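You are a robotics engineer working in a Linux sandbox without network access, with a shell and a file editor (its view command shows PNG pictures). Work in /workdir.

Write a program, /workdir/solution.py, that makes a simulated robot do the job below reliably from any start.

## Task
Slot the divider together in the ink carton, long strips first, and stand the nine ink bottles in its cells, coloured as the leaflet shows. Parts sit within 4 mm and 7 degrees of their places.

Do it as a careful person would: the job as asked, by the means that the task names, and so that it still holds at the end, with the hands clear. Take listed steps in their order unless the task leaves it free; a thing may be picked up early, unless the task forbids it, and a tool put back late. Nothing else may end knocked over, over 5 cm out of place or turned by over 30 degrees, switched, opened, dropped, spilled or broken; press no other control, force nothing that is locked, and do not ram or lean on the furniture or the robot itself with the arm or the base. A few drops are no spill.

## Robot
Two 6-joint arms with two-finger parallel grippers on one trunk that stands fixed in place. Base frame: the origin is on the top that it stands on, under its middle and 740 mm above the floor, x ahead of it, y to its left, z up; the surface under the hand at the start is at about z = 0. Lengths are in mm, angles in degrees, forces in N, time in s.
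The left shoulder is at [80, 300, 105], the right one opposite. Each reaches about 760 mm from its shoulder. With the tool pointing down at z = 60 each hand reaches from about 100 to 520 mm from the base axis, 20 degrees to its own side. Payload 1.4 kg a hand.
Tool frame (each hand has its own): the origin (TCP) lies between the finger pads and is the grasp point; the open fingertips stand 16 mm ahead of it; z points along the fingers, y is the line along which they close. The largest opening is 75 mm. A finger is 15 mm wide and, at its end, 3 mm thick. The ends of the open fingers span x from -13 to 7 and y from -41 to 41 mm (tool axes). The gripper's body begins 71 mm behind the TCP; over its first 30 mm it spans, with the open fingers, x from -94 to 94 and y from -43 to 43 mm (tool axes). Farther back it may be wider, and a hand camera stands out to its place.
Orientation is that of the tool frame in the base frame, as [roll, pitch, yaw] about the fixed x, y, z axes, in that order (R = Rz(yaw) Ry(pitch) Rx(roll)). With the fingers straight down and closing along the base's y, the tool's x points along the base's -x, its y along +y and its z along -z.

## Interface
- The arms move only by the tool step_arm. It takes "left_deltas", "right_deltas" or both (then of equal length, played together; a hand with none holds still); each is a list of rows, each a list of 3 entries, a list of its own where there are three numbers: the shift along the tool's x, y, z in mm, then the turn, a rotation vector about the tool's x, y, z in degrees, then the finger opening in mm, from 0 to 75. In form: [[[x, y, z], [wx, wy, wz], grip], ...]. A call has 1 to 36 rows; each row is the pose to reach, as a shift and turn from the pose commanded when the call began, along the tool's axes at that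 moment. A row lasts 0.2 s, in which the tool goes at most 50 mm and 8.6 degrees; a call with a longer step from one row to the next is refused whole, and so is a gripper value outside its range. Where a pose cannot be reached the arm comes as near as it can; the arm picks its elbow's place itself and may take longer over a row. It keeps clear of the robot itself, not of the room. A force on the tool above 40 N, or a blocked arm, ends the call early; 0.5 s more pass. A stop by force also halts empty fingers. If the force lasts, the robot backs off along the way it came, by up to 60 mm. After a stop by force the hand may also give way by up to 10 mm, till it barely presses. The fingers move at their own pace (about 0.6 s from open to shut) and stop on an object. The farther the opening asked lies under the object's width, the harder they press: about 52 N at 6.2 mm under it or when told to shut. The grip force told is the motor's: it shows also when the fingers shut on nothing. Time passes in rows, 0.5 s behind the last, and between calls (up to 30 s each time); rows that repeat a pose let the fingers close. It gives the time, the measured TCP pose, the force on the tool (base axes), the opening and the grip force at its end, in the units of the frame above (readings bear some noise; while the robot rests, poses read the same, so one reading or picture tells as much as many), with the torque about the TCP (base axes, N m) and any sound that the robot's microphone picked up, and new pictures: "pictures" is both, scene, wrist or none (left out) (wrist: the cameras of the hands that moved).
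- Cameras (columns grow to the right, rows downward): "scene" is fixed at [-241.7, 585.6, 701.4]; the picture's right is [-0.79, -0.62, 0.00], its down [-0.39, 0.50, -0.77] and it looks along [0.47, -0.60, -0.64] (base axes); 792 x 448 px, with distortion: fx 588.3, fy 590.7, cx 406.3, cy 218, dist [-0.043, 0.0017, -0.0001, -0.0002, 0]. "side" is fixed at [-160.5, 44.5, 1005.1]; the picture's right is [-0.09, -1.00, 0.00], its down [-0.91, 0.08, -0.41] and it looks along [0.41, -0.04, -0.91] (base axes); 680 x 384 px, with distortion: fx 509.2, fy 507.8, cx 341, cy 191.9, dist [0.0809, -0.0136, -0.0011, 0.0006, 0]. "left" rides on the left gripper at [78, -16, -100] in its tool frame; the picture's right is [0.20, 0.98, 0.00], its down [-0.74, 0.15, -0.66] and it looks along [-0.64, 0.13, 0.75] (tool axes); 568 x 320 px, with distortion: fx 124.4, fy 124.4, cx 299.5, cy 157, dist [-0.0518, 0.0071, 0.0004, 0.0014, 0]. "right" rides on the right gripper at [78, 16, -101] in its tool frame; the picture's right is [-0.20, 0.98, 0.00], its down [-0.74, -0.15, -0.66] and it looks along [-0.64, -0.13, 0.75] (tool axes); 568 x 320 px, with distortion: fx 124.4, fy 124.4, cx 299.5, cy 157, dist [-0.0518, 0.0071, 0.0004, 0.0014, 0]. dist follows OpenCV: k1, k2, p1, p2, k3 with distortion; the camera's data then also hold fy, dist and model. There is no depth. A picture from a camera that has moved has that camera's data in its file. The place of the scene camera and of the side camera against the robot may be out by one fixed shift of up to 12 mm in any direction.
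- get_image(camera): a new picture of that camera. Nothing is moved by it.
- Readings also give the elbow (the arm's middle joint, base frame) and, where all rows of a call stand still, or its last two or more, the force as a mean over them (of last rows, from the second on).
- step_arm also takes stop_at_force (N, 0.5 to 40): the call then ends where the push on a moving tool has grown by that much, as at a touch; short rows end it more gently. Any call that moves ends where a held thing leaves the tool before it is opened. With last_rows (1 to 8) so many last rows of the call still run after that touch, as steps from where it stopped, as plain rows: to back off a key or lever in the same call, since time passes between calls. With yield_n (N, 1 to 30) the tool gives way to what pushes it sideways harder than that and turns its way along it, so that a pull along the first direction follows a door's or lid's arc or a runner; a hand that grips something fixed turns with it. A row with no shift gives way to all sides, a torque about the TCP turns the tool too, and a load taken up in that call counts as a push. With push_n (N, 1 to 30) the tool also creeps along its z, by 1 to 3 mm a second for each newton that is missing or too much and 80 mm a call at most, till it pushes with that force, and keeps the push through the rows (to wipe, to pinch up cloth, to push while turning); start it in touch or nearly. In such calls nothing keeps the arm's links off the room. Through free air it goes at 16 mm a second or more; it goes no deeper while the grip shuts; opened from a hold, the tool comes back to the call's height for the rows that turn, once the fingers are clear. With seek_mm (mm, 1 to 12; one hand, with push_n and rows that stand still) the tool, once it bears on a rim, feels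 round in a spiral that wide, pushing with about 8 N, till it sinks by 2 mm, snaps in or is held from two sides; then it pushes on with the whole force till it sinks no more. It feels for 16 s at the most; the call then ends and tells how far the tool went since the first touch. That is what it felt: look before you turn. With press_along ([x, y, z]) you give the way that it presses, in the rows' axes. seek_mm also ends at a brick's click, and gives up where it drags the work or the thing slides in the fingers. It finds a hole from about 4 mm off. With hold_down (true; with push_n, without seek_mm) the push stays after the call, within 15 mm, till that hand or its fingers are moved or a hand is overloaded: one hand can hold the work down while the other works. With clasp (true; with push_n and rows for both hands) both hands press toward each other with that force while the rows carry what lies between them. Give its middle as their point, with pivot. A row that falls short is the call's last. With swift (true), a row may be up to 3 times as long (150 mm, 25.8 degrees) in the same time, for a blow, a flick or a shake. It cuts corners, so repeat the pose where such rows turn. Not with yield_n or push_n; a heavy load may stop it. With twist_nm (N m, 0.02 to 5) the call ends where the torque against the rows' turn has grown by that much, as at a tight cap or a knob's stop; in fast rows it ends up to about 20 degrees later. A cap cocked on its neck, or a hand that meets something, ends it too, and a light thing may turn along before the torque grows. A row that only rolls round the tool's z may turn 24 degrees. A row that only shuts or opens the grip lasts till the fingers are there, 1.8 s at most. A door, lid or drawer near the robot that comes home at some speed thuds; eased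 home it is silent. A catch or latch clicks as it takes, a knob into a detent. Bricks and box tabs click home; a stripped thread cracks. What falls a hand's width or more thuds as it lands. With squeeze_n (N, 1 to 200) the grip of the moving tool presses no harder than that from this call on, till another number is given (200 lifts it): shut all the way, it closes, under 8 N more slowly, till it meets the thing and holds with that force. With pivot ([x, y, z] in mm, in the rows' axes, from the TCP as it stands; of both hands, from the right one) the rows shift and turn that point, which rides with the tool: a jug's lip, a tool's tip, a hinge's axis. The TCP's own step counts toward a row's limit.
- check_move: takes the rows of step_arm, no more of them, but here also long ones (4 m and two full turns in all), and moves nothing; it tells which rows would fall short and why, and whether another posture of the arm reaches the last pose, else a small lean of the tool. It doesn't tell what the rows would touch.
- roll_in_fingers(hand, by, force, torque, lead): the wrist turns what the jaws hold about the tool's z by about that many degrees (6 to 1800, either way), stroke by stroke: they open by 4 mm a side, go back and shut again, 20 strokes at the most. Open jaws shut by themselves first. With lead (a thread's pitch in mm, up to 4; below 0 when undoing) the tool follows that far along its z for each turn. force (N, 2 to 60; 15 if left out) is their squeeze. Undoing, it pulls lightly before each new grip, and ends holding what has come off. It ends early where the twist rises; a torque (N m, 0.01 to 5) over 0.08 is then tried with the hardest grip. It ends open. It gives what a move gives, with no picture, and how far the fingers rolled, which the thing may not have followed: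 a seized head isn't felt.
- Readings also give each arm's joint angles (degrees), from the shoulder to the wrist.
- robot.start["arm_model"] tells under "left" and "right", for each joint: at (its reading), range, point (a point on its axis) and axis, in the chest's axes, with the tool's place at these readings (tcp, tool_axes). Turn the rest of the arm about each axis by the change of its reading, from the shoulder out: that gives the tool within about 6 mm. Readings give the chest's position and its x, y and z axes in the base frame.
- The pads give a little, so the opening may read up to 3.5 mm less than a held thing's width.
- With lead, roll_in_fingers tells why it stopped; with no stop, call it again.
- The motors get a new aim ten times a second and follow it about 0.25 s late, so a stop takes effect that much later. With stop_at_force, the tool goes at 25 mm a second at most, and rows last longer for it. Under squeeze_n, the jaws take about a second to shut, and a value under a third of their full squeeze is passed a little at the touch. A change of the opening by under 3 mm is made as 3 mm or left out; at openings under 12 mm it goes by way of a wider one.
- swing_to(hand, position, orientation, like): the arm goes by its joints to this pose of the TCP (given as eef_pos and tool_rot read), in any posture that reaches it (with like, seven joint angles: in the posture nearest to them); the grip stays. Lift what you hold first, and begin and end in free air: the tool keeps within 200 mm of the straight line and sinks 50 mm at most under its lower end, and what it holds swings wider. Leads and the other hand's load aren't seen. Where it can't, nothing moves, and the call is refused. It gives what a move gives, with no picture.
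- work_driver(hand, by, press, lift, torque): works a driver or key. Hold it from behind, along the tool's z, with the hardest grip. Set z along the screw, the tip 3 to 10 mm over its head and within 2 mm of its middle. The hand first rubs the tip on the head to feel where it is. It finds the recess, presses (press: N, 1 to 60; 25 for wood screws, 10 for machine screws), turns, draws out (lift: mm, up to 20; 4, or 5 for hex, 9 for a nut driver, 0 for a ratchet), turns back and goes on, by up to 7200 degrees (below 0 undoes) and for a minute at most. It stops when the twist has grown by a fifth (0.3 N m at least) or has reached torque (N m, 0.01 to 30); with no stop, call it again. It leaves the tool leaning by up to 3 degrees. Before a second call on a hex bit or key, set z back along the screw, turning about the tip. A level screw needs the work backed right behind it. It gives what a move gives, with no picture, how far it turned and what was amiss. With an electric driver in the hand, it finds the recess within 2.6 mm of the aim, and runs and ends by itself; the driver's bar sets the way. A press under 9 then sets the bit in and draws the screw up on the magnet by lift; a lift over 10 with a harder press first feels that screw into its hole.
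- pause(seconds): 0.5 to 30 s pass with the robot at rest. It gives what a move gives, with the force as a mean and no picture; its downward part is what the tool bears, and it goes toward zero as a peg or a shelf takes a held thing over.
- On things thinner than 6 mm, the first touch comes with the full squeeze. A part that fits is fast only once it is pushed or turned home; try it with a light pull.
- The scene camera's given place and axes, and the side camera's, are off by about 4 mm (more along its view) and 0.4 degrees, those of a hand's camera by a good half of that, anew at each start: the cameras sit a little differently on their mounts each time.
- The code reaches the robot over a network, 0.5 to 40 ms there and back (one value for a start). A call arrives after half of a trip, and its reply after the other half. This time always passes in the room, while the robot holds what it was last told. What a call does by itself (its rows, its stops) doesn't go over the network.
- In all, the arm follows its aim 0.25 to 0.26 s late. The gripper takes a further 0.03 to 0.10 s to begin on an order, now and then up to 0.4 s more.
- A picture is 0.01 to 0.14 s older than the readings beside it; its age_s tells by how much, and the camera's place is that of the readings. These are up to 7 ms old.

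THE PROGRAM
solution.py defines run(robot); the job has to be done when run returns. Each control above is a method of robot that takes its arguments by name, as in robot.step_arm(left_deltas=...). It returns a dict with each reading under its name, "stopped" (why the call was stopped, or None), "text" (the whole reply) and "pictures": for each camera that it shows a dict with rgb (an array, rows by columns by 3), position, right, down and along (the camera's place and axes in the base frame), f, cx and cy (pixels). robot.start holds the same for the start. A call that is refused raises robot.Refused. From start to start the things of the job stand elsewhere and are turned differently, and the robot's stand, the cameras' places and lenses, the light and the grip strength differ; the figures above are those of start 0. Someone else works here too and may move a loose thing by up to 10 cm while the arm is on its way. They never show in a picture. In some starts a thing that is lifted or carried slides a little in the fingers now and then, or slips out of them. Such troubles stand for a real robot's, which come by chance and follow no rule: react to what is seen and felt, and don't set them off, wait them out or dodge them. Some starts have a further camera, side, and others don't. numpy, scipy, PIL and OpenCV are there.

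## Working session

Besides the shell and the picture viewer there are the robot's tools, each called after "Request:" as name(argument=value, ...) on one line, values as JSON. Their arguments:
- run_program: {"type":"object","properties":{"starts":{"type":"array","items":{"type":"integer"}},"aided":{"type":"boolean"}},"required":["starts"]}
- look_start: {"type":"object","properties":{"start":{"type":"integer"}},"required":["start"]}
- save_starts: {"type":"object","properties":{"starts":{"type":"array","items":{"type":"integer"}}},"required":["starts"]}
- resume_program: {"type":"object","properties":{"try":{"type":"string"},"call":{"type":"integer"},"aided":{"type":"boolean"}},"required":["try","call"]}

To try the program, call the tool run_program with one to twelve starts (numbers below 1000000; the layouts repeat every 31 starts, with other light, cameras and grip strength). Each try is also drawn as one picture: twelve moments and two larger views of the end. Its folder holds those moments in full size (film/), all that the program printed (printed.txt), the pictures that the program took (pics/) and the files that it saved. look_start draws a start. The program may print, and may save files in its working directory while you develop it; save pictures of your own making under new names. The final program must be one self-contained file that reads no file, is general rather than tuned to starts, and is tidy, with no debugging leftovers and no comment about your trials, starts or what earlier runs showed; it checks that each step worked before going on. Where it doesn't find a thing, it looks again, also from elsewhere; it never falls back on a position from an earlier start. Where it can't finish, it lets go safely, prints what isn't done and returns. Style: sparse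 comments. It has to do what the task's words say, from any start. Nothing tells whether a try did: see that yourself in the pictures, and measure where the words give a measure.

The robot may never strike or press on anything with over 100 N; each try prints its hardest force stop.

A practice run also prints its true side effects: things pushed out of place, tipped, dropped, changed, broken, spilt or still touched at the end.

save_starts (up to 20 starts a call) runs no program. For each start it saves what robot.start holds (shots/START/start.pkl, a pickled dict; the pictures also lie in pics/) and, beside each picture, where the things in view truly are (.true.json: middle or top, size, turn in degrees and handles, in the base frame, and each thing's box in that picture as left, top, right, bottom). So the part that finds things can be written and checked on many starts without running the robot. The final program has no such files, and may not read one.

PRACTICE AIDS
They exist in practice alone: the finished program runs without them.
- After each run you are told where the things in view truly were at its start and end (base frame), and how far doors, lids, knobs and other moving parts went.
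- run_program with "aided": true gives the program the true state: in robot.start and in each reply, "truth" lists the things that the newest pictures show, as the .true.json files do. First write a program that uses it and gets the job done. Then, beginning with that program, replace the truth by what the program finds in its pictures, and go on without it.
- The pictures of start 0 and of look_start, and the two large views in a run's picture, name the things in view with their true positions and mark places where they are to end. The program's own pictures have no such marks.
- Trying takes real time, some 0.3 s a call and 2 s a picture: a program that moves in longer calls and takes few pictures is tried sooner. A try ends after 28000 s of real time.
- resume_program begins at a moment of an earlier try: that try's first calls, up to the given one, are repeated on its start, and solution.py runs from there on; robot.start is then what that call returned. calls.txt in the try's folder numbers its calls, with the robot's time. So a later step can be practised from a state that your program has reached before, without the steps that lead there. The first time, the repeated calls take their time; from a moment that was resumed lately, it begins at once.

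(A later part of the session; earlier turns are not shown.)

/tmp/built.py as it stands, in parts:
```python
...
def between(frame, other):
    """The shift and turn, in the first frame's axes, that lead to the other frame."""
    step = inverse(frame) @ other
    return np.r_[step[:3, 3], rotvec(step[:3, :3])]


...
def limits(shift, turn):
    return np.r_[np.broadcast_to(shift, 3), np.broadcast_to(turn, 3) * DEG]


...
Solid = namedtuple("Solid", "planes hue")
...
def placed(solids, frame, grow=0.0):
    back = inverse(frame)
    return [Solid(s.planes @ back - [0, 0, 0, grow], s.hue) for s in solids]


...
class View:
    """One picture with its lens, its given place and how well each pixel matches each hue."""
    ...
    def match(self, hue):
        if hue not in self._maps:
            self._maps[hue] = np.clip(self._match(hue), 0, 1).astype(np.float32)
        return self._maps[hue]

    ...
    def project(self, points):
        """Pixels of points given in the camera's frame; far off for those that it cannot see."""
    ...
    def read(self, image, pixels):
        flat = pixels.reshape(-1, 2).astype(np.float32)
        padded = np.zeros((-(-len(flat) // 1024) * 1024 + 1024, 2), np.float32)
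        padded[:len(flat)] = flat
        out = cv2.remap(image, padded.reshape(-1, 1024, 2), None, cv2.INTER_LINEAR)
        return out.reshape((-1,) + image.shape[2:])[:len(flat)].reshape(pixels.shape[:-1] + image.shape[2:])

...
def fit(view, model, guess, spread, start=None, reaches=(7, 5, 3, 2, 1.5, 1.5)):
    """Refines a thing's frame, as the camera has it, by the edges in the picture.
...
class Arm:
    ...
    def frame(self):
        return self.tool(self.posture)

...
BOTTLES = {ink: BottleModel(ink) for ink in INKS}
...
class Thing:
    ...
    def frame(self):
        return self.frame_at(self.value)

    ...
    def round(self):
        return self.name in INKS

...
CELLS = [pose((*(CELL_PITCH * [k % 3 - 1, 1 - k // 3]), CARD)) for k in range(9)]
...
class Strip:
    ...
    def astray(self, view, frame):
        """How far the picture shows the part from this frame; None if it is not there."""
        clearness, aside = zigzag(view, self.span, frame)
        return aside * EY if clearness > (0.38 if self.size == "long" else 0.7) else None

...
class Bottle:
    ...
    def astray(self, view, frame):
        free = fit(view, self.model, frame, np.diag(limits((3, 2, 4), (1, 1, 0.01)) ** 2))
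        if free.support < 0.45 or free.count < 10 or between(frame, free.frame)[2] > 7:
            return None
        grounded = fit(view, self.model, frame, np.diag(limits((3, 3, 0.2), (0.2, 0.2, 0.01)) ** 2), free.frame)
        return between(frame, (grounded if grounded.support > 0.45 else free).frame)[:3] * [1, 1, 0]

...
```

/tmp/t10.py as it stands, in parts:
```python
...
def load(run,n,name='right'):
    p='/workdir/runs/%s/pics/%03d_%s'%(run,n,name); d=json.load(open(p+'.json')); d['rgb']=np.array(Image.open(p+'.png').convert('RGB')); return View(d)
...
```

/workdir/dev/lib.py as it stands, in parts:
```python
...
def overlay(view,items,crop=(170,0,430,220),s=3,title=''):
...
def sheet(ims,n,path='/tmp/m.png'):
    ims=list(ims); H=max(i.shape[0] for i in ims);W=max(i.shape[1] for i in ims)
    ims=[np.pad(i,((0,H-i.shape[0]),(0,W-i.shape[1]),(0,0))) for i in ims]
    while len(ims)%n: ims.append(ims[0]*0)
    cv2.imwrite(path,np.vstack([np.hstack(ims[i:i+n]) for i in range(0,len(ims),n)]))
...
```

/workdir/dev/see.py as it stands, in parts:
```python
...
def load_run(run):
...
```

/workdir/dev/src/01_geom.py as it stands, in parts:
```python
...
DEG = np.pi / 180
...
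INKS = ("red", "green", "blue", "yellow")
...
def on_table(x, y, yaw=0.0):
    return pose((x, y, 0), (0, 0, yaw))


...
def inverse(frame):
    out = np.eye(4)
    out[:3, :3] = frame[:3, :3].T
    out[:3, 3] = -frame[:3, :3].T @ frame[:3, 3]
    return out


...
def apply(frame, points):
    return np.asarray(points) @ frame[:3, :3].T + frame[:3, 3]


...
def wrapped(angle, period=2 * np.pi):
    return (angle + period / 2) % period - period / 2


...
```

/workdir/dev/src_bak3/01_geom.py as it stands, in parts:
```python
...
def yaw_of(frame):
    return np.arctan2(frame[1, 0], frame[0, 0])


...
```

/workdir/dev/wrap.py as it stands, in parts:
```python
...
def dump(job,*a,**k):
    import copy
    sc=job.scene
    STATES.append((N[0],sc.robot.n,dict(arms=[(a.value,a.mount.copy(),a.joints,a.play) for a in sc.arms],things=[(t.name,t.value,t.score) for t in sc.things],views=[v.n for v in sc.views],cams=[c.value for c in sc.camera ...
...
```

View /tmp/m.png

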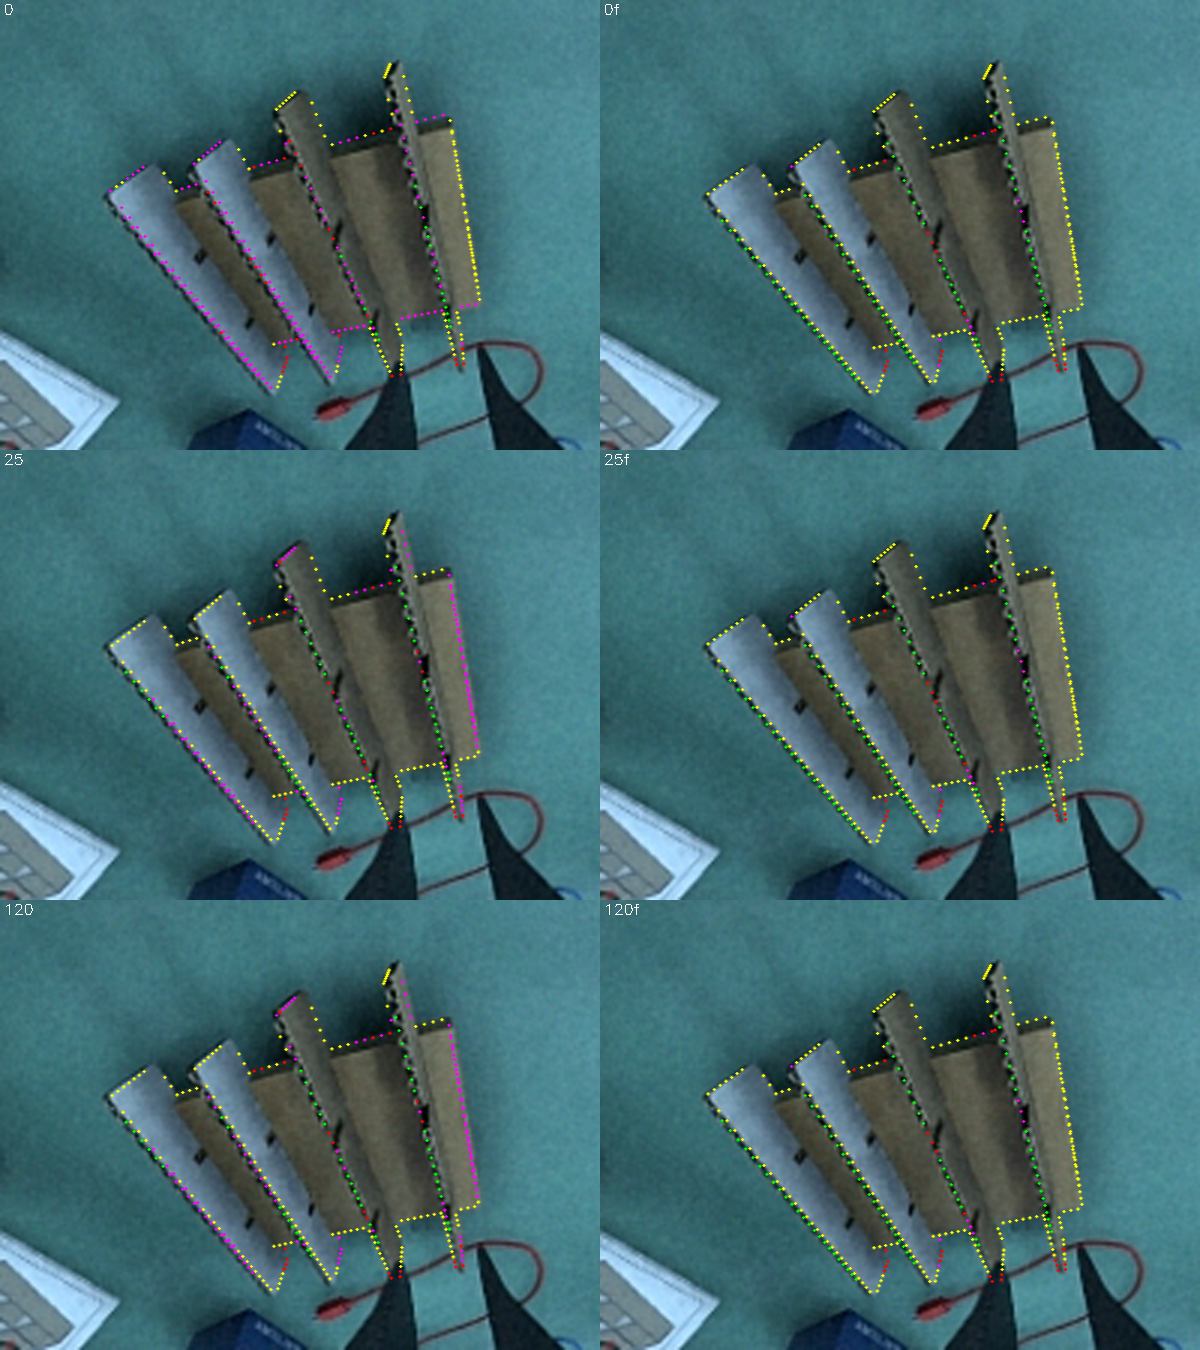

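View /tmp/m.png

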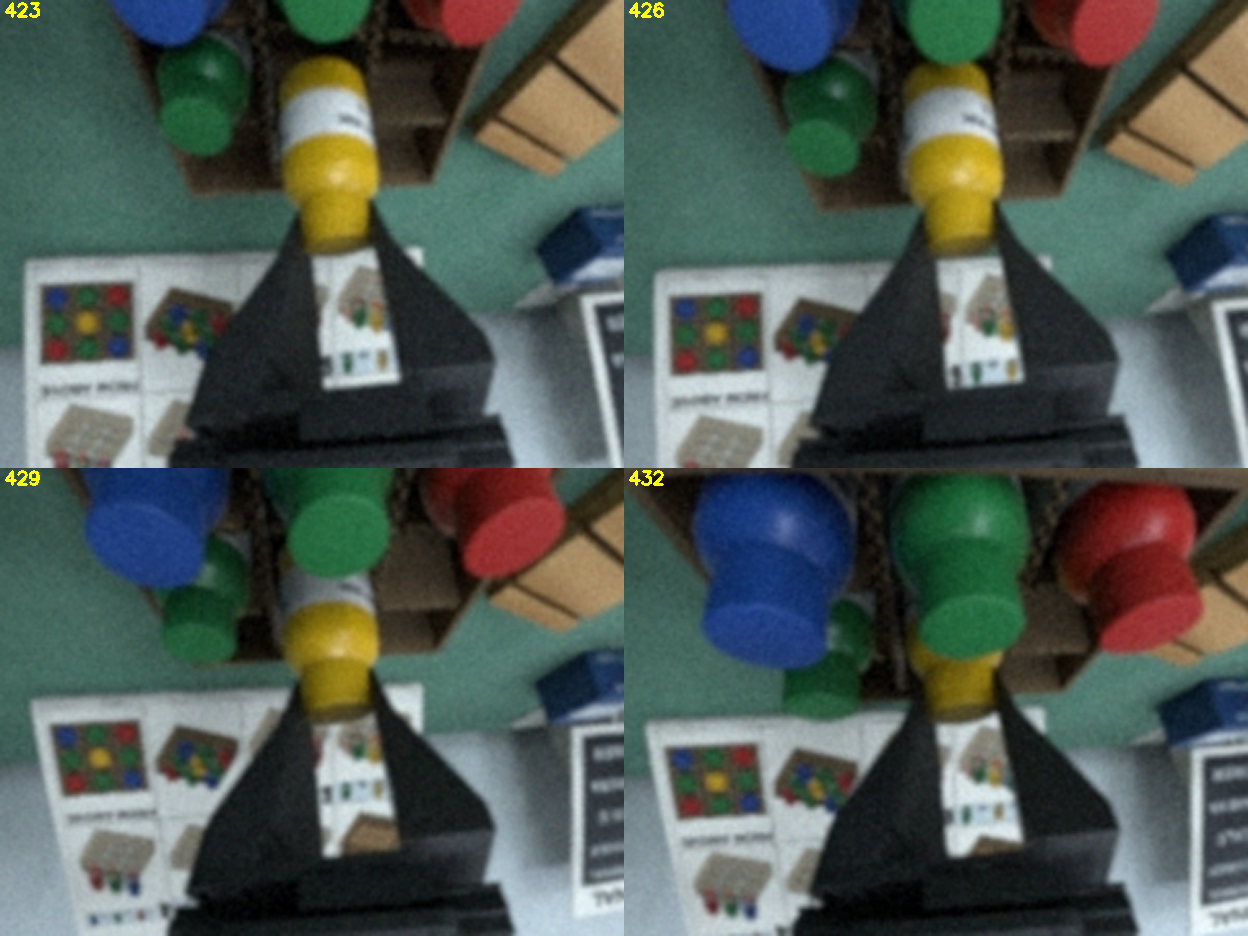

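```bash
cd /workdir/runs; grep -c "NOTE centre" 035_*/trace.txt | tr '\n' ' '; grep -E "NOTE|SURVEY|TRUE|STOPPED|CHECK False" 035_start263/trace.txt 035_start262/trace.txt | cut -c10-200
```

```text
035_start259/trace.txt:1 035_start260/trace.txt:2 035_start261/trace.txt:0 035_start262/trace.txt:6 035_start263/trace.txt:7 035_start264/trace.txt:2 035_start265/trace.txt:1 035_start267/trace.txt:2 035_start269/trace.txt:1 035_start270/trace.txt:4 035_start286/trace.txt:1 035_start348/trace.txt:3 263/trace.txt: 205 SURVEY [265.36  24.5    0.74] [307.94 216.62 -76.72] [432.   129.28] [('bgrgygrgb', 1.3)] r2(107,-33)0.90 b2(-18,-137)0.90 g2(414,-169)0.86 g2(303,-94)0.87 b2(323,-208)0.92
263/trace.txt: 480 NOTE forced loose
263/trace.txt: 481 NOTE the blue bottle has slid between the fingers
263/trace.txt: 491 NOTE replan firm False to blue 380.0 -310.0 0.0
263/trace.txt: 693 NOTE centre -2.4 0.3 0.0
263/trace.txt: 787 NOTE centre -2.8 -0.6 0.0
263/trace.txt: 828 NOTE centre -2.7 -3.0 -0.0
263/trace.txt:1089 CHECK False pic 149 0.38 10 -1.2 0.1 1.1 off False
263/trace.txt:1111 CHECK False pic 150 0.41 11 -1.5 0.1 1.3 off False
263/trace.txt:1137 CHECK False pic 151 0.00 0 0.0 0.0 0.0 off False
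263/trace.txt:1141 NOTE the yellow bottle is not in its seat
263/trace.txt:1298 CHECK False pic 168 0.41 11 -0.6 0.4 2.8 off False
263/trace.txt:1396 NOTE centre -2.1 2.9 0.0
263/trace.txt:1450 NOTE centre -3.0 2.6 0.0
263/trace.txt:1558 NOTE centre -1.4 3.1 0.0
263/trace.txt:1703 NOTE centre 1.5 2.2 0.0
262/trace.txt: 137 SURVEY [251.24 -86.16 -80.31] [288.02 146.82 -87.63] [475.84  43.52] [('bgrgygrgb', 2.3), ('bgrgygggb', 0.4)] r2(403,-398)0.90 r2(101,-4)0.90 g2(260,-243)0.91 g2(403,-104)0
262/trace.txt: 461 NOTE centre -1.5 -2.4 0.0
262/trace.txt: 501 NOTE centre -2.1 -1.5 0.0
262/trace.txt: 534 NOTE centre -3.6 -3.6 0.0
262/trace.txt: 608 NOTE forced loose
262/trace.txt: 610 NOTE the green bottle has slid between the fingers
262/trace.txt: 629 NOTE replan firm False to green 160.0 60.0 0.0
262/trace.txt: 831 NOTE centre 0.3 2.9 0.0
262/trace.txt:1085 NOTE centre -1.0 3.1 0.0
262/trace.txt:1312 NOTE centre 4.0 -0.7 0.0
```

```bash
cd /workdir/runs; awk '$1>=1040 && $1<=1330' 035_start263/trace.txt | grep -v "go#" | cut -c1-190; cat 035_start263/printed.txt
```

```text
1040   pic 143 carton out 2.0 sup 0.92 n 132 surp 1 at 265.2 42.0 4.2 | rel -4.7 4.0 93.7 -0.4 0.2 61.4 | true-est 1.1 1.0 -1.2 tilt 2
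1045   pic 144 held 0.72 -0.3 0.0 0.3 0.0 0.1 0.0 w 26.8 
1045   pic 144 carton out 4.3 sup 0.95 n 137 surp 3 at 264.2 43.2 4.4 | rel 1.5 0.4 55.6 12.4 -7.0 59.5 | true-est 2.0 1.6 -1.0 tilt 13
1047     steer 1.0 1.2 0.6 0.5 0.4 0.1 0.3
1049     steer 0.6 -1.1 0.8 0.7 0.4 0.1 -0.6
1052   pic 145 held 0.58 -0.0 -0.0 -0.1 0.0 -0.1 -0.0 w 26.8 SLID
1052   pic 145 carton out 3.3 sup 0.94 n 143 surp 10 at 264.2 45.1 4.6 | rel -2.0 0.2 45.3 13.4 -7.0 58.9 | true-est 1.1 1.7 -1.5 tilt 13
1052     depths 5.7 -4.3
1056     steer 1.1 0.2 1.7 0.7 0.7 -0.5 0.6
1068   pic 146 held 0.70 0.8 0.1 -0.5 -0.0 -0.6 -0.0 w 26.8 
1068   pic 146 carton out 0.9 sup 0.96 n 144 surp 1 at 264.4 44.9 4.8 | rel -1.5 -3.3 32.4 1.3 -0.5 59.5 | true-est 1.2 1.2 -0.9 tilt 1
1068     depths 14.1 13.2
1077   pic 147 held 0.00 -0.7 0.0 -0.2 -0.0 0.5 0.0 w 26.8 SLID
1077   pic 147 carton out 0.9 sup 0.96 n 142 surp 1 at 263.5 44.7 4.6 | rel 0.4 1.0 9.6 0.3 -0.5 60.5 | true-est 0.9 0.2 -1.1 tilt 2
1078     steer 0.9 0.8 0.1 0.5 -0.0 -0.3 0.5
1081   pic 148 held 0.00 -0.6 0.1 1.0 -0.0 0.5 0.0 w 26.8 SLID
1081   pic 148 carton out 0.5 sup 0.94 n 143 surp 1 at 263.7 44.9 4.9 | rel -1.2 0.3 5.3 0.3 -0.1 59.4 | true-est 1.2 0.9 -0.8 tilt 2
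1081     settled -0.4 1.2 1.3
1085     grip (36.0,) 35.7
1088   pic 149 carton out 3.1 sup 0.90 n 130 surp 3 at 264.6 44.6 4.7 | rel l(-0.7 -25.0 25.0)5 s(-27.1 -1.1 25.0)0 l(-0.4 23.1 25.0)0 s(26.0 -0.8 25.0)0
1089 CHECK False pic 149 0.38 10 -1.2 0.1 1.1 off False
1092   pic 150 carton out 2.4 sup 0.89 n 130 surp 5 at 263.6 43.1 4.7 | rel l(-0.7 -25.0 25.0)5 s(-27.1 -1.1 25.0)0 l(-0.4 23.1 25.0)0 s(26.0 -0.8 25.0)0
1109       fallen? pic 150 yellow 261.9 43.6 0.0 44.0 90.0 0.81
1111 CHECK False pic 150 0.41 11 -1.5 0.1 1.3 off False
1125   pic 151 carton out 1.3 sup 0.81 n 64 surp 1 at 263.7 42.4 4.7 | rel l(-0.7 -25.0 25.0)5 s(-27.1 -1.1 25.0)0 l(-0.4 23.1 25.0)0 s(26.0 -0.8 25.0)0
1136       fallen? pic 151 yellow 260.7 39.5 0.0 44.0 -90.0 0.79
1137 CHECK False pic 151 0.00 0 0.0 0.0 0.0 off False
1141 NOTE the yellow bottle is not in its seat
1167 PLAN yellow ByCap call 453 right cost 0.5 tilt 22 x -2 pick 45 place -15 ASIDE [ 380. -410.    0.] Fallen [260.6  37.4  -0.   52.7   1.6]
1184   pic 152 yellow out 1.9 sup 0.70 n 16 surp 1 at 260.3 38.7 1.6 52.0 91.4 | rel 2.8 -0.6 92.5 -0.0 -0.3 43.4
1189   pic 153 yellow out 6.0 sup 0.67 n 16 surp 0 at 261.2 39.4 3.5 46.2 91.6 | rel -0.8 -2.3 24.5 0.1 0.3 44.8
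1191     steer 0.6 -1.9 -1.0 -1.5 -0.1 0.8 -0.1
1193   pic 154 yellow out 0.9 sup 0.69 n 18 surp 0 at 260.4 39.2 3.1 46.1 91.6 | rel 0.5 -0.8 -1.4 -0.0 0.2 45.3
1194     steer 0.7 1.1 -0.3 0.4 0.3 -0.2 -0.0
1197     grip (0.0,) 27.0
1198   pic 155 held 0.61 1.3 0.0 -0.4 -0.0 -1.0 0.0 w 27.0 
1211   pic 156 held 0.96 1.2 0.4 -0.4 -0.0 -0.7 -0.0 w 27.0 
1219     lowered to 382.3 -412.5 1.1
1221     grip (44.0,) 43.9
1228 PLAN yellow  call 481 right cost 1.7 tilt 22 x -2 pick -15 place 60 way [-0. -1. -0.] angle 14 Thing [ 382.  -414.2   -0. ]
1231   pic 158 yellow out 3.2 sup 0.85 n 45 surp 8 at 380.0 -412.5 -0.2 | rel 2.2 -2.9 93.1 0.0 0.0 -14.9
1234   pic 159 yellow out 0.9 sup 0.95 n 54 surp 1 at 379.9 -412.9 -0.4 | rel -0.2 0.9 18.7 -0.1 0.4 -15.4
1234     steer 0.4 -0.4 0.8 -1.3 -0.1 0.4 -0.4
1236   pic 160 yellow out 2.2 sup 0.98 n 56 surp 4 at 381.3 -413.2 -0.5 | rel 0.3 0.6 0.2 -0.1 0.1 -14.7
1236     steer 0.6 0.2 0.6 0.2 -0.2 0.0 0.3
1238     grip (0.0,) 27.0
1239   pic 161 held 0.94 0.6 -0.3 -0.5 0.0 -0.7 0.0 w 27.0 
1249   pic 162 held 0.81 -0.3 -0.0 0.1 0.0 0.1 -0.0 w 27.0 
1249   pic 162 carton out 2.8 sup 0.95 n 133 surp 1 at 263.5 41.6 4.4 | rel -4.0 1.5 94.4 -0.6 0.3 61.1 | true-est 0.3 1.4 -0.9 tilt 2
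1257   pic 163 held 0.74 0.4 0.0 -0.1 -0.0 -0.4 -0.0 w 27.0 
1257   pic 163 carton out 5.5 sup 0.93 n 132 surp 5 at 263.4 43.4 4.4 | rel 0.4 1.6 57.0 13.1 -7.8 59.7 | true-est 0.3 1.3 -1.2 tilt 13
1260     steer 0.5 -0.6 -0.2 0.7 0.1 -0.3 0.2
1263     steer 0.7 -0.9 0.0 -0.9 -0.1 0.1 -0.2
1264   pic 164 held 0.64 -0.8 -0.1 0.4 0.0 0.7 -0.0 w 27.0 
1265   pic 164 carton out 4.0 sup 0.93 n 138 surp 14 at 264.3 45.4 4.6 | rel -2.6 -0.6 43.6 12.6 -6.7 59.4 | true-est 0.7 1.0 -0.9 tilt 12
1265     depths 7.1 -2.3
1266     steer 0.4 0.2 -0.6 -0.3 -0.2 -0.1 -0.2
1278   pic 165 held 0.72 0.5 -0.1 -0.4 -0.0 -0.4 0.0 w 27.0 
1278   pic 165 carton out 1.3 sup 0.96 n 143 surp 1 at 264.9 45.1 4.7 | rel -1.8 -3.8 30.7 0.7 -0.2 59.4 | true-est 0.5 1.3 -1.2 tilt 1
1278     depths 15.6 15.1
1286   pic 166 held 0.00 -0.6 -0.0 0.4 0.0 0.5 0.0 w 27.0 SLID
1286   pic 166 carton out 0.4 sup 0.95 n 140 surp 0 at 264.7 45.2 4.5 | rel -0.0 0.1 5.6 -0.1 0.1 60.3 | true-est 1.0 0.7 -1.1 tilt 2
1288     steer 0.9 -0.5 0.1 -1.9 -0.0 0.2 0.3
1291   pic 167 held 0.00 -1.0 -0.1 0.5 0.0 0.7 -0.0 w 27.0 SLID
1291   pic 167 carton out 0.8 sup 0.95 n 140 surp 1 at 264.3 44.8 4.8 | rel 0.4 1.3 5.3 0.3 -0.3 59.5 | true-est 0.9 0.9 -0.8 tilt 1
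1291     settled 1.3 0.3 1.3
1294     grip (36.0,) 35.9
1297   pic 168 carton out 2.7 sup 0.88 n 129 surp 1 at 264.6 44.6 4.6 | rel l(-0.6 -23.0 25.0)0 s(-27.1 -0.1 25.0)0 l(-0.4 23.1 25.0)0 s(26.0 -0.8 25.0)0
1298 CHECK False pic 168 0.41 11 -0.6 0.4 2.8 off False
1300   pic 169 carton out 2.7 sup 0.88 n 127 surp 7 at 263.6 43.1 4.7 | rel l(-0.6 -23.0 25.0)0 s(-27.1 -0.1 25.0)0 l(-0.4 23.1 25.0)0 s(26.0 -0.8 25.0)0
1311       fallen? pic 169 yellow 262.9 44.7 0.0 44.0 90.0 0.82
1312 CHECK True pic 169 0.48 14 -0.8 -0.0 3.1 off -0.8 -0.0
1316 PLAN green  call 520 left cost 2.2 tilt 22 x -2 pick -75 place -60 way [-0. -1. -0.] angle 14 Thing [ 193.3 -112.4   -0. ]
Done: the divider is built and the nine bottles stand in their cells.
worst long 2: 0.8 mm 0 deg | short 2: 1.0 mm 0 deg | bottle 9: 3.0 mm 0 deg
real time 1736 s, 247 pictures
```

```bash
cd /workdir/dev; PYTHONPATH=.:$PYTHONPATH python see.py 035_start263 3 1.75 160,20,400,220 148 149 150 151 168 169
```

```text
(no output)
```

View /tmp/m.png

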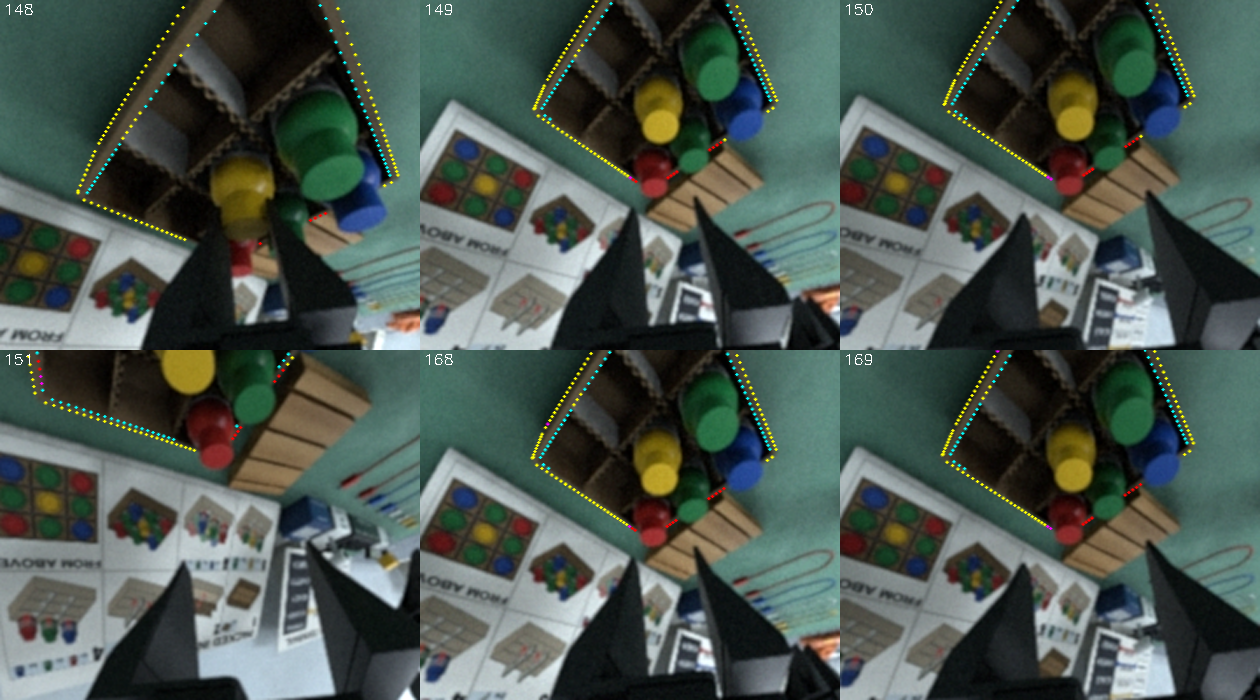

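```bash
cd /workdir/dev; cat > /tmp/a2.py <<'E'
from see import *
views,fits=load_run('035_start263'); ims=[]
for n in (149,169):
    v=views[n]
    k,tag,m,fr,front,e=[f for f in fits if f[0]==n and f[1]=='carton'][-1]
    v.in_front=front+placed(m.solids,fr)
    g=fr@CELLS[4]; f=fit(v,BOTTLES['yellow'],g,np.diag(limits((3,2,4),(1,1,0.01))**2)); print(f.support,f.count)
    c=(268,45,328,115)
    ims.append(overlay(v,[(BOTTLES['yellow'],f.frame)],c,7,str(n)))
    rgb=v.rgb.copy(); v.rgb=np.repeat(v.match('yellow')[...,None],3,2)*200; ims.append(overlay(v,[],c,7,'')); v.rgb=rgb
    print(v.rgb[76,280:315:2].astype(int).T); print(v.match('yellow')[76,280:315:2].round(1))
sheet(ims,4)
E
PYTHONPATH=.:$PYTHONPATH python /tmp/a2.py; grep -n "def overlay" -A22 lib.py; sed -n '/^class BottleModel/,/^def /p' src/02_models.py
```

```text
0.0 0
[[ 1 24 46 48 51 52 50 44 44 50 57 60 61 60 51 10  5  6]
 [ 1 21 40 41 43 44 42 38 38 42 49 50 53 52 44  8  4  5]
 [ 0  8 14  7  6  8  6  4  3  4  7 11 17 16 15  0  1  2]]
[0.  0.7 1.  1.  1.  1.  1.  1.  1.  1.  1.  1.  1.  1.  1.  1.  0.  0. ]
0.0 0
[[44 45 46 44 39 40 48 52 58 62 69 65 55 22  5  7  5  5]
 [37 38 40 36 31 35 41 44 48 54 60 56 48 18  3  5  3  5]
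 [ 9  6  7  6  2  3  4  3  5 12 24 19 13  2  0  2  2  4]]
[1.  1.  1.  1.  1.  1.  1.  1.  1.  1.  1.  1.  1.  1.  0.3 0.  0.  0. ]
6:def overlay(view,items,crop=(170,0,430,220),s=3,title=''):
7-    x0,y0,x1,y1=crop
8-    im=view.rgb[y0:y1,x0:x1,::-1]; im=np.clip(im*min(3,220/np.percentile(im,99.5)),0,255).astype(np.uint8)
9-    im=cv2.resize(im,None,fx=s,fy=s,interpolation=cv2.INTER_CUBIC)
10-    for model,frame in items:
11-        mk=sort_edges(view,model,frame)
12-        if not len(mk.points): continue
13-        o,w=find_edges(view,mk,1.5)
14-        for u,k,oo,ww in zip(mk.pixels,mk.kinds,o,w):
15-            c=(0,0,255) if ww==0 else (255,0,255) if abs(oo)>0.8 else [(0,255,255),(255,255,0),(0,255,0),(255,255,255)][k]
16-            cv2.circle(im,(int(((u[0]-x0+.5)*s-.5)*16),int(((u[1]-y0+.5)*s-.5)*16)),16,c,-1,cv2.LINE_AA,4)
17-    cv2.putText(im,title,(3,14),0,0.5,(255,255,255),1)
18-    return im
19-def sheet(ims,n,path='/tmp/m.png'):
20-    ims=list(ims); H=max(i.shape[0] for i in ims);W=max(i.shape[1] for i in ims)
21-    ims=[np.pad(i,((0,H-i.shape[0]),(0,W-i.shape[1]),(0,0))) for i in ims]
22-    while len(ims)%n: ims.append(ims[0]*0)
23-    cv2.imwrite(path,np.vstack([np.hstack(ims[i:i+n]) for i in range(0,len(ims),n)]))
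24-def pose_of(r,h):
25-    T=np.eye(4); T[:3,:3]=Rotation.from_euler('xyz',r[h+'_tool_rot'],degrees=True).as_matrix(); T[:3,3]=r[h+'_eef_pos']; return T
26-def show6(v): return np.r_[v[:3],np.degrees(v[3:])]
27-LOG=[]
28-def DEBUG(*a): print(*a)
class BottleModel:
    """An ink bottle; its origin is the middle of its foot."""

    SHOULDER = [(20.0, 44.0), (19.3, 49.5), (17.3, 55.0), (14.0, 60.0)]
    # Rims as (radius, height, solid, half the arc in degrees), sides as (radius, height, slope, solid).
    RIMS = [(19.7, 0.5, 0, 75), (19.85, LABEL[0], 1, 66), (19.85, LABEL[1], 1, 75), (13.2, BOTTLE_HEIGHT, 3, 180)]
    SIDES = ([(20.0, z, 0.0, 0) for z in (3, 7, 11, 15)] + [(13.5, z, 0.0, 3) for z in (65, 69, 73, 77)]
             + [(19.9, 42.5, 0.0, 2), (19.7, 46.5, 0.12, 2), (19.2, 49.5, 0.24, 2), (18.4, 52, 0.36, 2)])

    def __init__(self, ink):
        r = BOTTLE_RADIUS
        self.solids = [hull(np.vstack([ring(*step) for step in steps]), hue) for steps, hue in [
            ([(r, 0), (r, LABEL[0])], ink),
            ([(r, LABEL[0]), (r, LABEL[1])], "pale"),
            ([(r, LABEL[1])] + self.SHOULDER, ink),
            ([(CAP_RADIUS, 60), (CAP_RADIUS, BOTTLE_HEIGHT)], ink)]]

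    def edges(self, eye):
        lines = []
        facing = np.arctan2(eye[1], eye[0])
        for radius, z, owner, reach in self.RIMS:
            for a in facing + np.linspace(-reach, reach, 15) * DEG + np.pi * (eye[2] < z < 1):
                out = np.array([np.cos(a), np.sin(a), 0])
                lines.append((radius * out + z * EZ, np.cross(EZ, out), 1.5, OUTLINE, owner))
        for radius, z, slope, owner in self.SIDES:
            cosine = (radius - slope * (eye[2] - z)) / max(np.hypot(eye[0], eye[1]), 1.0)
            if abs(cosine) < 0.9:
                for a in facing + np.array([-1, 1]) * np.arccos(cosine):
                    out = np.array([np.cos(a), np.sin(a), 0])
                    lines.append((radius * out + z * EZ, unit(EZ - slope * out), 1.5, OUTLINE, owner))
        return Edges(*map(np.array, zip(*lines)))


def hand_solids(opening):
```

View /tmp/m.png

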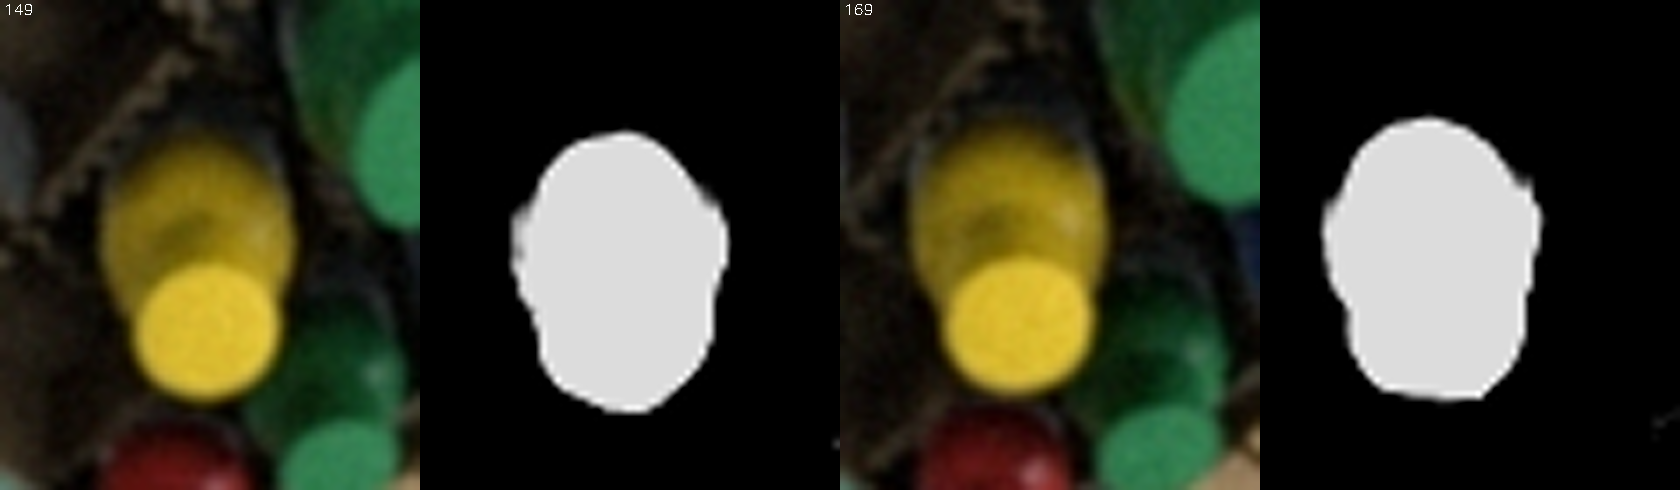

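```bash
cd /workdir/dev; cat > /tmp/seated.py <<'E'
# collects all (view, frame, ink) of seat checks from wrapper runs into a pickle
from see import *
import re,os
out=[]
for d in sorted(glob.glob('/workdir/runs/03[2-9]_*')):
    if not os.path.exists(d+'/views.pkl'): continue
    tr=open(d+'/trace.txt').read()
    if 'CHECK' not in tr: continue
    views,fits=load_run(os.path.basename(d)); 
    for m in re.finditer(r'CHECK (\w+) pic (\d+) ([\d.]+) (\d+) ',tr):
        n=int(m.group(2)); v=views[n]; F=[f for f in fits if f[0]==n and f[1]=='carton']
        if not F or not v.truth: continue
        k,tag,mod,fr,front,e=F[-1]
        c=[t for t in v.truth if t['name']=='ink carton']
        if not c: continue
        est=v.frame@fr; C=on_table(*c[0]['centre'][:2],yaw_of(est)+wrapped(c[0]['yaw']*DEG-yaw_of(est),np.pi))
        B=[(t['name'].split()[0],apply(inverse(C),t['centre']),t['tilt']) for t in v.truth if 'bottle' in t['name']]
        seated=[s for s in front if s.hue in INKS]
        k=(len(seated)-3)//2
        cell=CELLS[min(k,8)]; b=min(B,key=lambda b:np.linalg.norm(b[1][:2]-cell[:2,3]))
        out.append((d[-12:],n,v.rgb.astype(np.uint8),v.focal,v.centre,v.dist,v.frame,fr,[tuple(s) for s in front],[tuple(s) for s in mod.solids],k,b,m.group(1),float(m.group(3))))
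    print(d,len(out),flush=True)
pickle.dump(out,open('/tmp/seated.pkl','wb'))
E
PYTHONPATH=.:$PYTHONPATH python /tmp/seated.py | tail -30; sed -n '/^Solid/,/^def cast/p' src/01_geom.py | head -50
```

```text
/workdir/runs/032_start214 16
/workdir/runs/032_start237 31
/workdir/runs/032_start239 48
/workdir/runs/032_start240 58
/workdir/runs/032_start241 71
/workdir/runs/032_start242 95
/workdir/runs/032_start243 106
/workdir/runs/032_start244 117
/workdir/runs/032_start245 133
/workdir/runs/032_start246 147
/workdir/runs/034_start254 158
/workdir/runs/034_start255 169
/workdir/runs/034_start266 180
/workdir/runs/034_start268 189
/workdir/runs/034_start286 189
/workdir/runs/034_start317 205
/workdir/runs/035_start259 215
/workdir/runs/035_start260 226
/workdir/runs/035_start262 241
/workdir/runs/035_start263 261
/workdir/runs/035_start264 272
/workdir/runs/035_start267 283
/workdir/runs/035_start269 293
/workdir/runs/035_start270 311
/workdir/runs/035_start286 321
/workdir/runs/035_start348 332
Solid = namedtuple("Solid", "planes hue")


def hull(points, hue="pale"):
    planes = ConvexHull(np.asarray(points, float)).equations
    return Solid(planes[np.unique(planes.round(5), axis=0, return_index=True)[1]], hue)


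def box(low, high, hue="card"):
    normals = np.vstack([np.eye(3), -np.eye(3)])
    return Solid(np.c_[normals, np.r_[-np.asarray(high, float), low]], hue)


def placed(solids, frame, grow=0.0):
    back = inverse(frame)
    return [Solid(s.planes @ back - [0, 0, 0, grow], s.hue) for s in solids]


def cast(eye, rays, solids):
```

```bash
cd /workdir/dev; cat > /tmp/seat2.py <<'E'
from lib import *
import pickle,sys
D=pickle.load(open('/tmp/seated.pkl','rb'))
def case(r):
    name,n,rgb,focal,centre,dist,frame,fr,front,solids,k,b,ok,sup=r
    v=View(dict(rgb=rgb,f=focal[0],fy=focal[1],cx=centre[0]+.5,cy=centre[1]+.5,dist=dist,right=frame[:3,0],down=frame[:3,1],along=frame[:3,2],position=frame[:3,3]))
    front=[Solid(*s) for s in front]
    best=None
    for kk in range(9):
        p=apply(fr@CELLS[kk],[0,0,25.])
        if any(s.hue=='pale' and len(s.planes)>10 and (s.planes@np.r_[p,1]).max()<-10 for s in front) : best=kk
    g=fr@CELLS[best if best is not None else k]
    pts=apply(g,[[0,0,8.],[0,0,28],[0,0,50],[0,0,70]])
    v.in_front=[s for s in front if not (np.c_[pts,np.ones(4)]@s.planes.T).max(1).min()<-4]+placed([Solid(*s) for s in solids],fr)
    return v,g,best
if __name__=='__main__':
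    R={}; ims=[]; chart='blue green red green yellow green red green blue'.split()
    for r in D:
        v,g,k=case(r)
        if k is None: continue
        T=[t for t in [r[11]]]; ink=chart[k]; b=r[11]
        f=fit(v,BOTTLES[ink],g,np.diag(limits((3,2,4),(1,1,0.01))**2)); off=Bottle(ink).astray(v,g)
        true=b[1][:2]-CELLS[k][:2,3]
        if np.linalg.norm(true)>8 or b[2]>3: continue
        R.setdefault(ink,[]).append((f.support,f.count,between(g,f.frame)[2],*(off[:2]-true if off is not None else (np.nan,np.nan))))
        if f.support<0.55 and len(ims)<12:
            u=v.project(apply(g,[0,0,60.])).astype(int); ims.append(overlay(v,[(BOTTLES[ink],f.frame)],(max(u[0]-30,0),max(u[1]-30,0),u[0]+30,u[1]+30),5,'%s %d %.2f'%(r[0][-3:],r[1],f.support)))
    np.set_printoptions(precision=2,suppress=True)
    for ink,a in R.items():
        a=np.array(a); print(ink,len(a),'support pct',np.percentile(a[:,0],[0,5,25,50]),'count',np.percentile(a[:,1],[0,5,50]),'z',a[:,2].mean().round(2),a[:,2].std().round(2),'fail',np.isnan(a[:,3]).sum(),'rms',np.sqrt(np.nanmean(a[:,3:]**2,0)))
    if ims: sheet(ims,4)
E
PYTHONPATH=.:$PYTHONPATH python /tmp/seat2.py
```

```text
green 82 support pct [0.47 0.67 0.81 0.89] count [10. 14. 21.] z 0.79 1.26 fail 0 rms [0.65 0.54]
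blue 36 support pct [0.63 0.64 0.8  0.85] count [11.   12.75 21.  ] z 1.17 1.26 fail 0 rms [0.45 0.51]
red 35 support pct [0.6  0.66 0.81 0.9 ] count [15.  16.7 20. ] z 0.88 0.95 fail 0 rms [0.66 0.65]
yellow 22 support pct [0.   0.42 0.58 0.68] count [ 0.  11.1 17. ] z 1.37 1.19 fail 2 rms [0.86 0.62]
```

View /tmp/m.png

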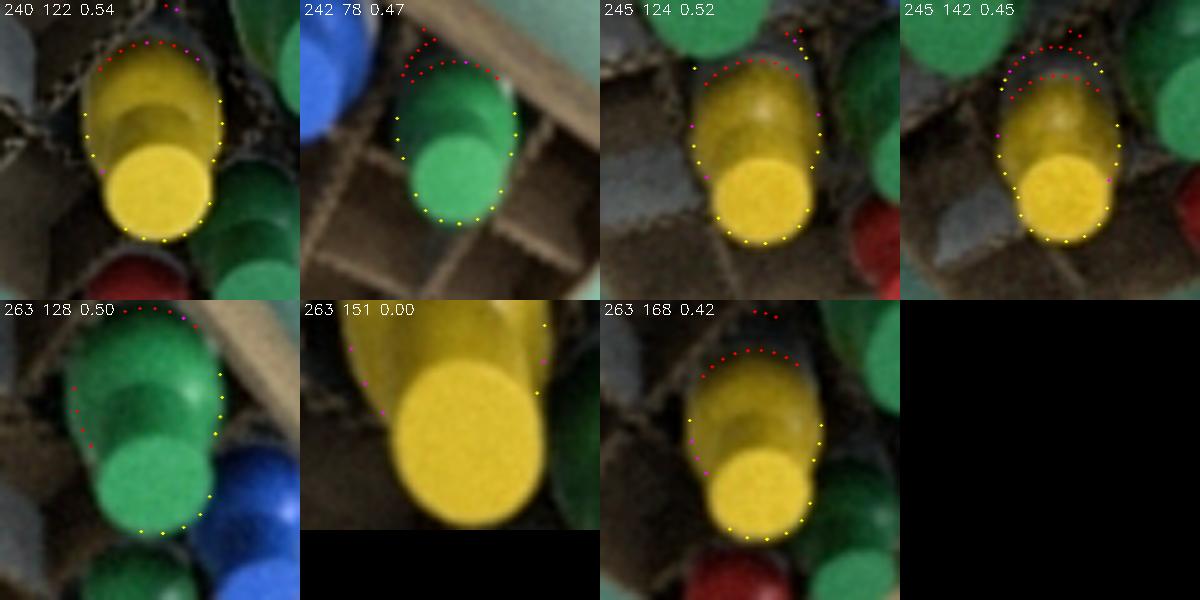

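```bash
cd /workdir/dev; for rims in "[(13.2, BOTTLE_HEIGHT, 3, 180)]" "[(19.85, LABEL[1], 2, 75),(13.2, BOTTLE_HEIGHT, 3, 180)]" "[(19.85, LABEL[1], 2, 75),(13.2, BOTTLE_HEIGHT, 3, 180),(13.2, BOTTLE_HEIGHT, 3, 168)]"; do echo "$rims"; sed "s/^D=pickle/BottleModel.RIMS=$rims\nD=pickle/" /tmp/seat2.py > /tmp/seat3.py; PYTHONPATH=.:$PYTHONPATH python /tmp/seat3.py; done
```

```text
[(13.2, BOTTLE_HEIGHT, 3, 180)]
green 82 support pct [0.69 0.79 0.93 1.  ] count [ 9.   11.05 14.  ] z 0.39 1.42 fail 1 rms [0.63 0.52]
blue 36 support pct [0.6  0.7  0.88 0.94] count [ 9. 10. 15.] z 0.66 1.16 fail 1 rms [0.55 0.54]
red 35 support pct [0.82 0.85 0.93 1.  ] count [12. 13. 14.] z 0.29 1.15 fail 0 rms [0.66 0.64]
yellow 22 support pct [0.   0.79 0.88 0.93] count [ 0.  11.1 14. ] z 1.03 1.29 fail 1 rms [0.53 0.61]
[(19.85, LABEL[1], 2, 75),(13.2, BOTTLE_HEIGHT, 3, 180)]
green 82 support pct [0.6  0.65 0.77 0.86] count [14. 17. 23.] z -0.73 1.14 fail 0 rms [0.75 0.68]
blue 36 support pct [0.55 0.59 0.72 0.82] count [11.   14.75 22.  ] z -0.14 1.34 fail 0 rms [0.58 0.62]
red 35 support pct [0.62 0.69 0.8  0.9 ] count [18.  18.7 24. ] z -0.78 0.94 fail 0 rms [0.81 1.04]
yellow 22 support pct [0.   0.68 0.78 0.86] count [ 0. 17. 23.] z 0.48 0.93 fail 1 rms [0.45 0.69]
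[(19.85, LABEL[1], 2, 75),(13.2, BOTTLE_HEIGHT, 3, 180),(13.2, BOTTLE_HEIGHT, 3, 168)]
green 82 support pct [0.64 0.72 0.81 0.89] count [20.   23.05 31.  ] z -0.75 1.16 fail 0 rms [0.59 0.56]
blue 36 support pct [0.65 0.69 0.78 0.87] count [19.   20.75 30.  ] z -0.14 1.25 fail 0 rms [0.49 0.56]
red 35 support pct [0.7  0.72 0.82 0.92] count [25. 26. 30.] z -0.72 1.08 fail 0 rms [0.61 0.69]
yellow 22 support pct [0.   0.77 0.85 0.88] count [ 0.   23.05 30.  ] z 0.48 0.77 fail 1 rms [0.45 0.64]
```

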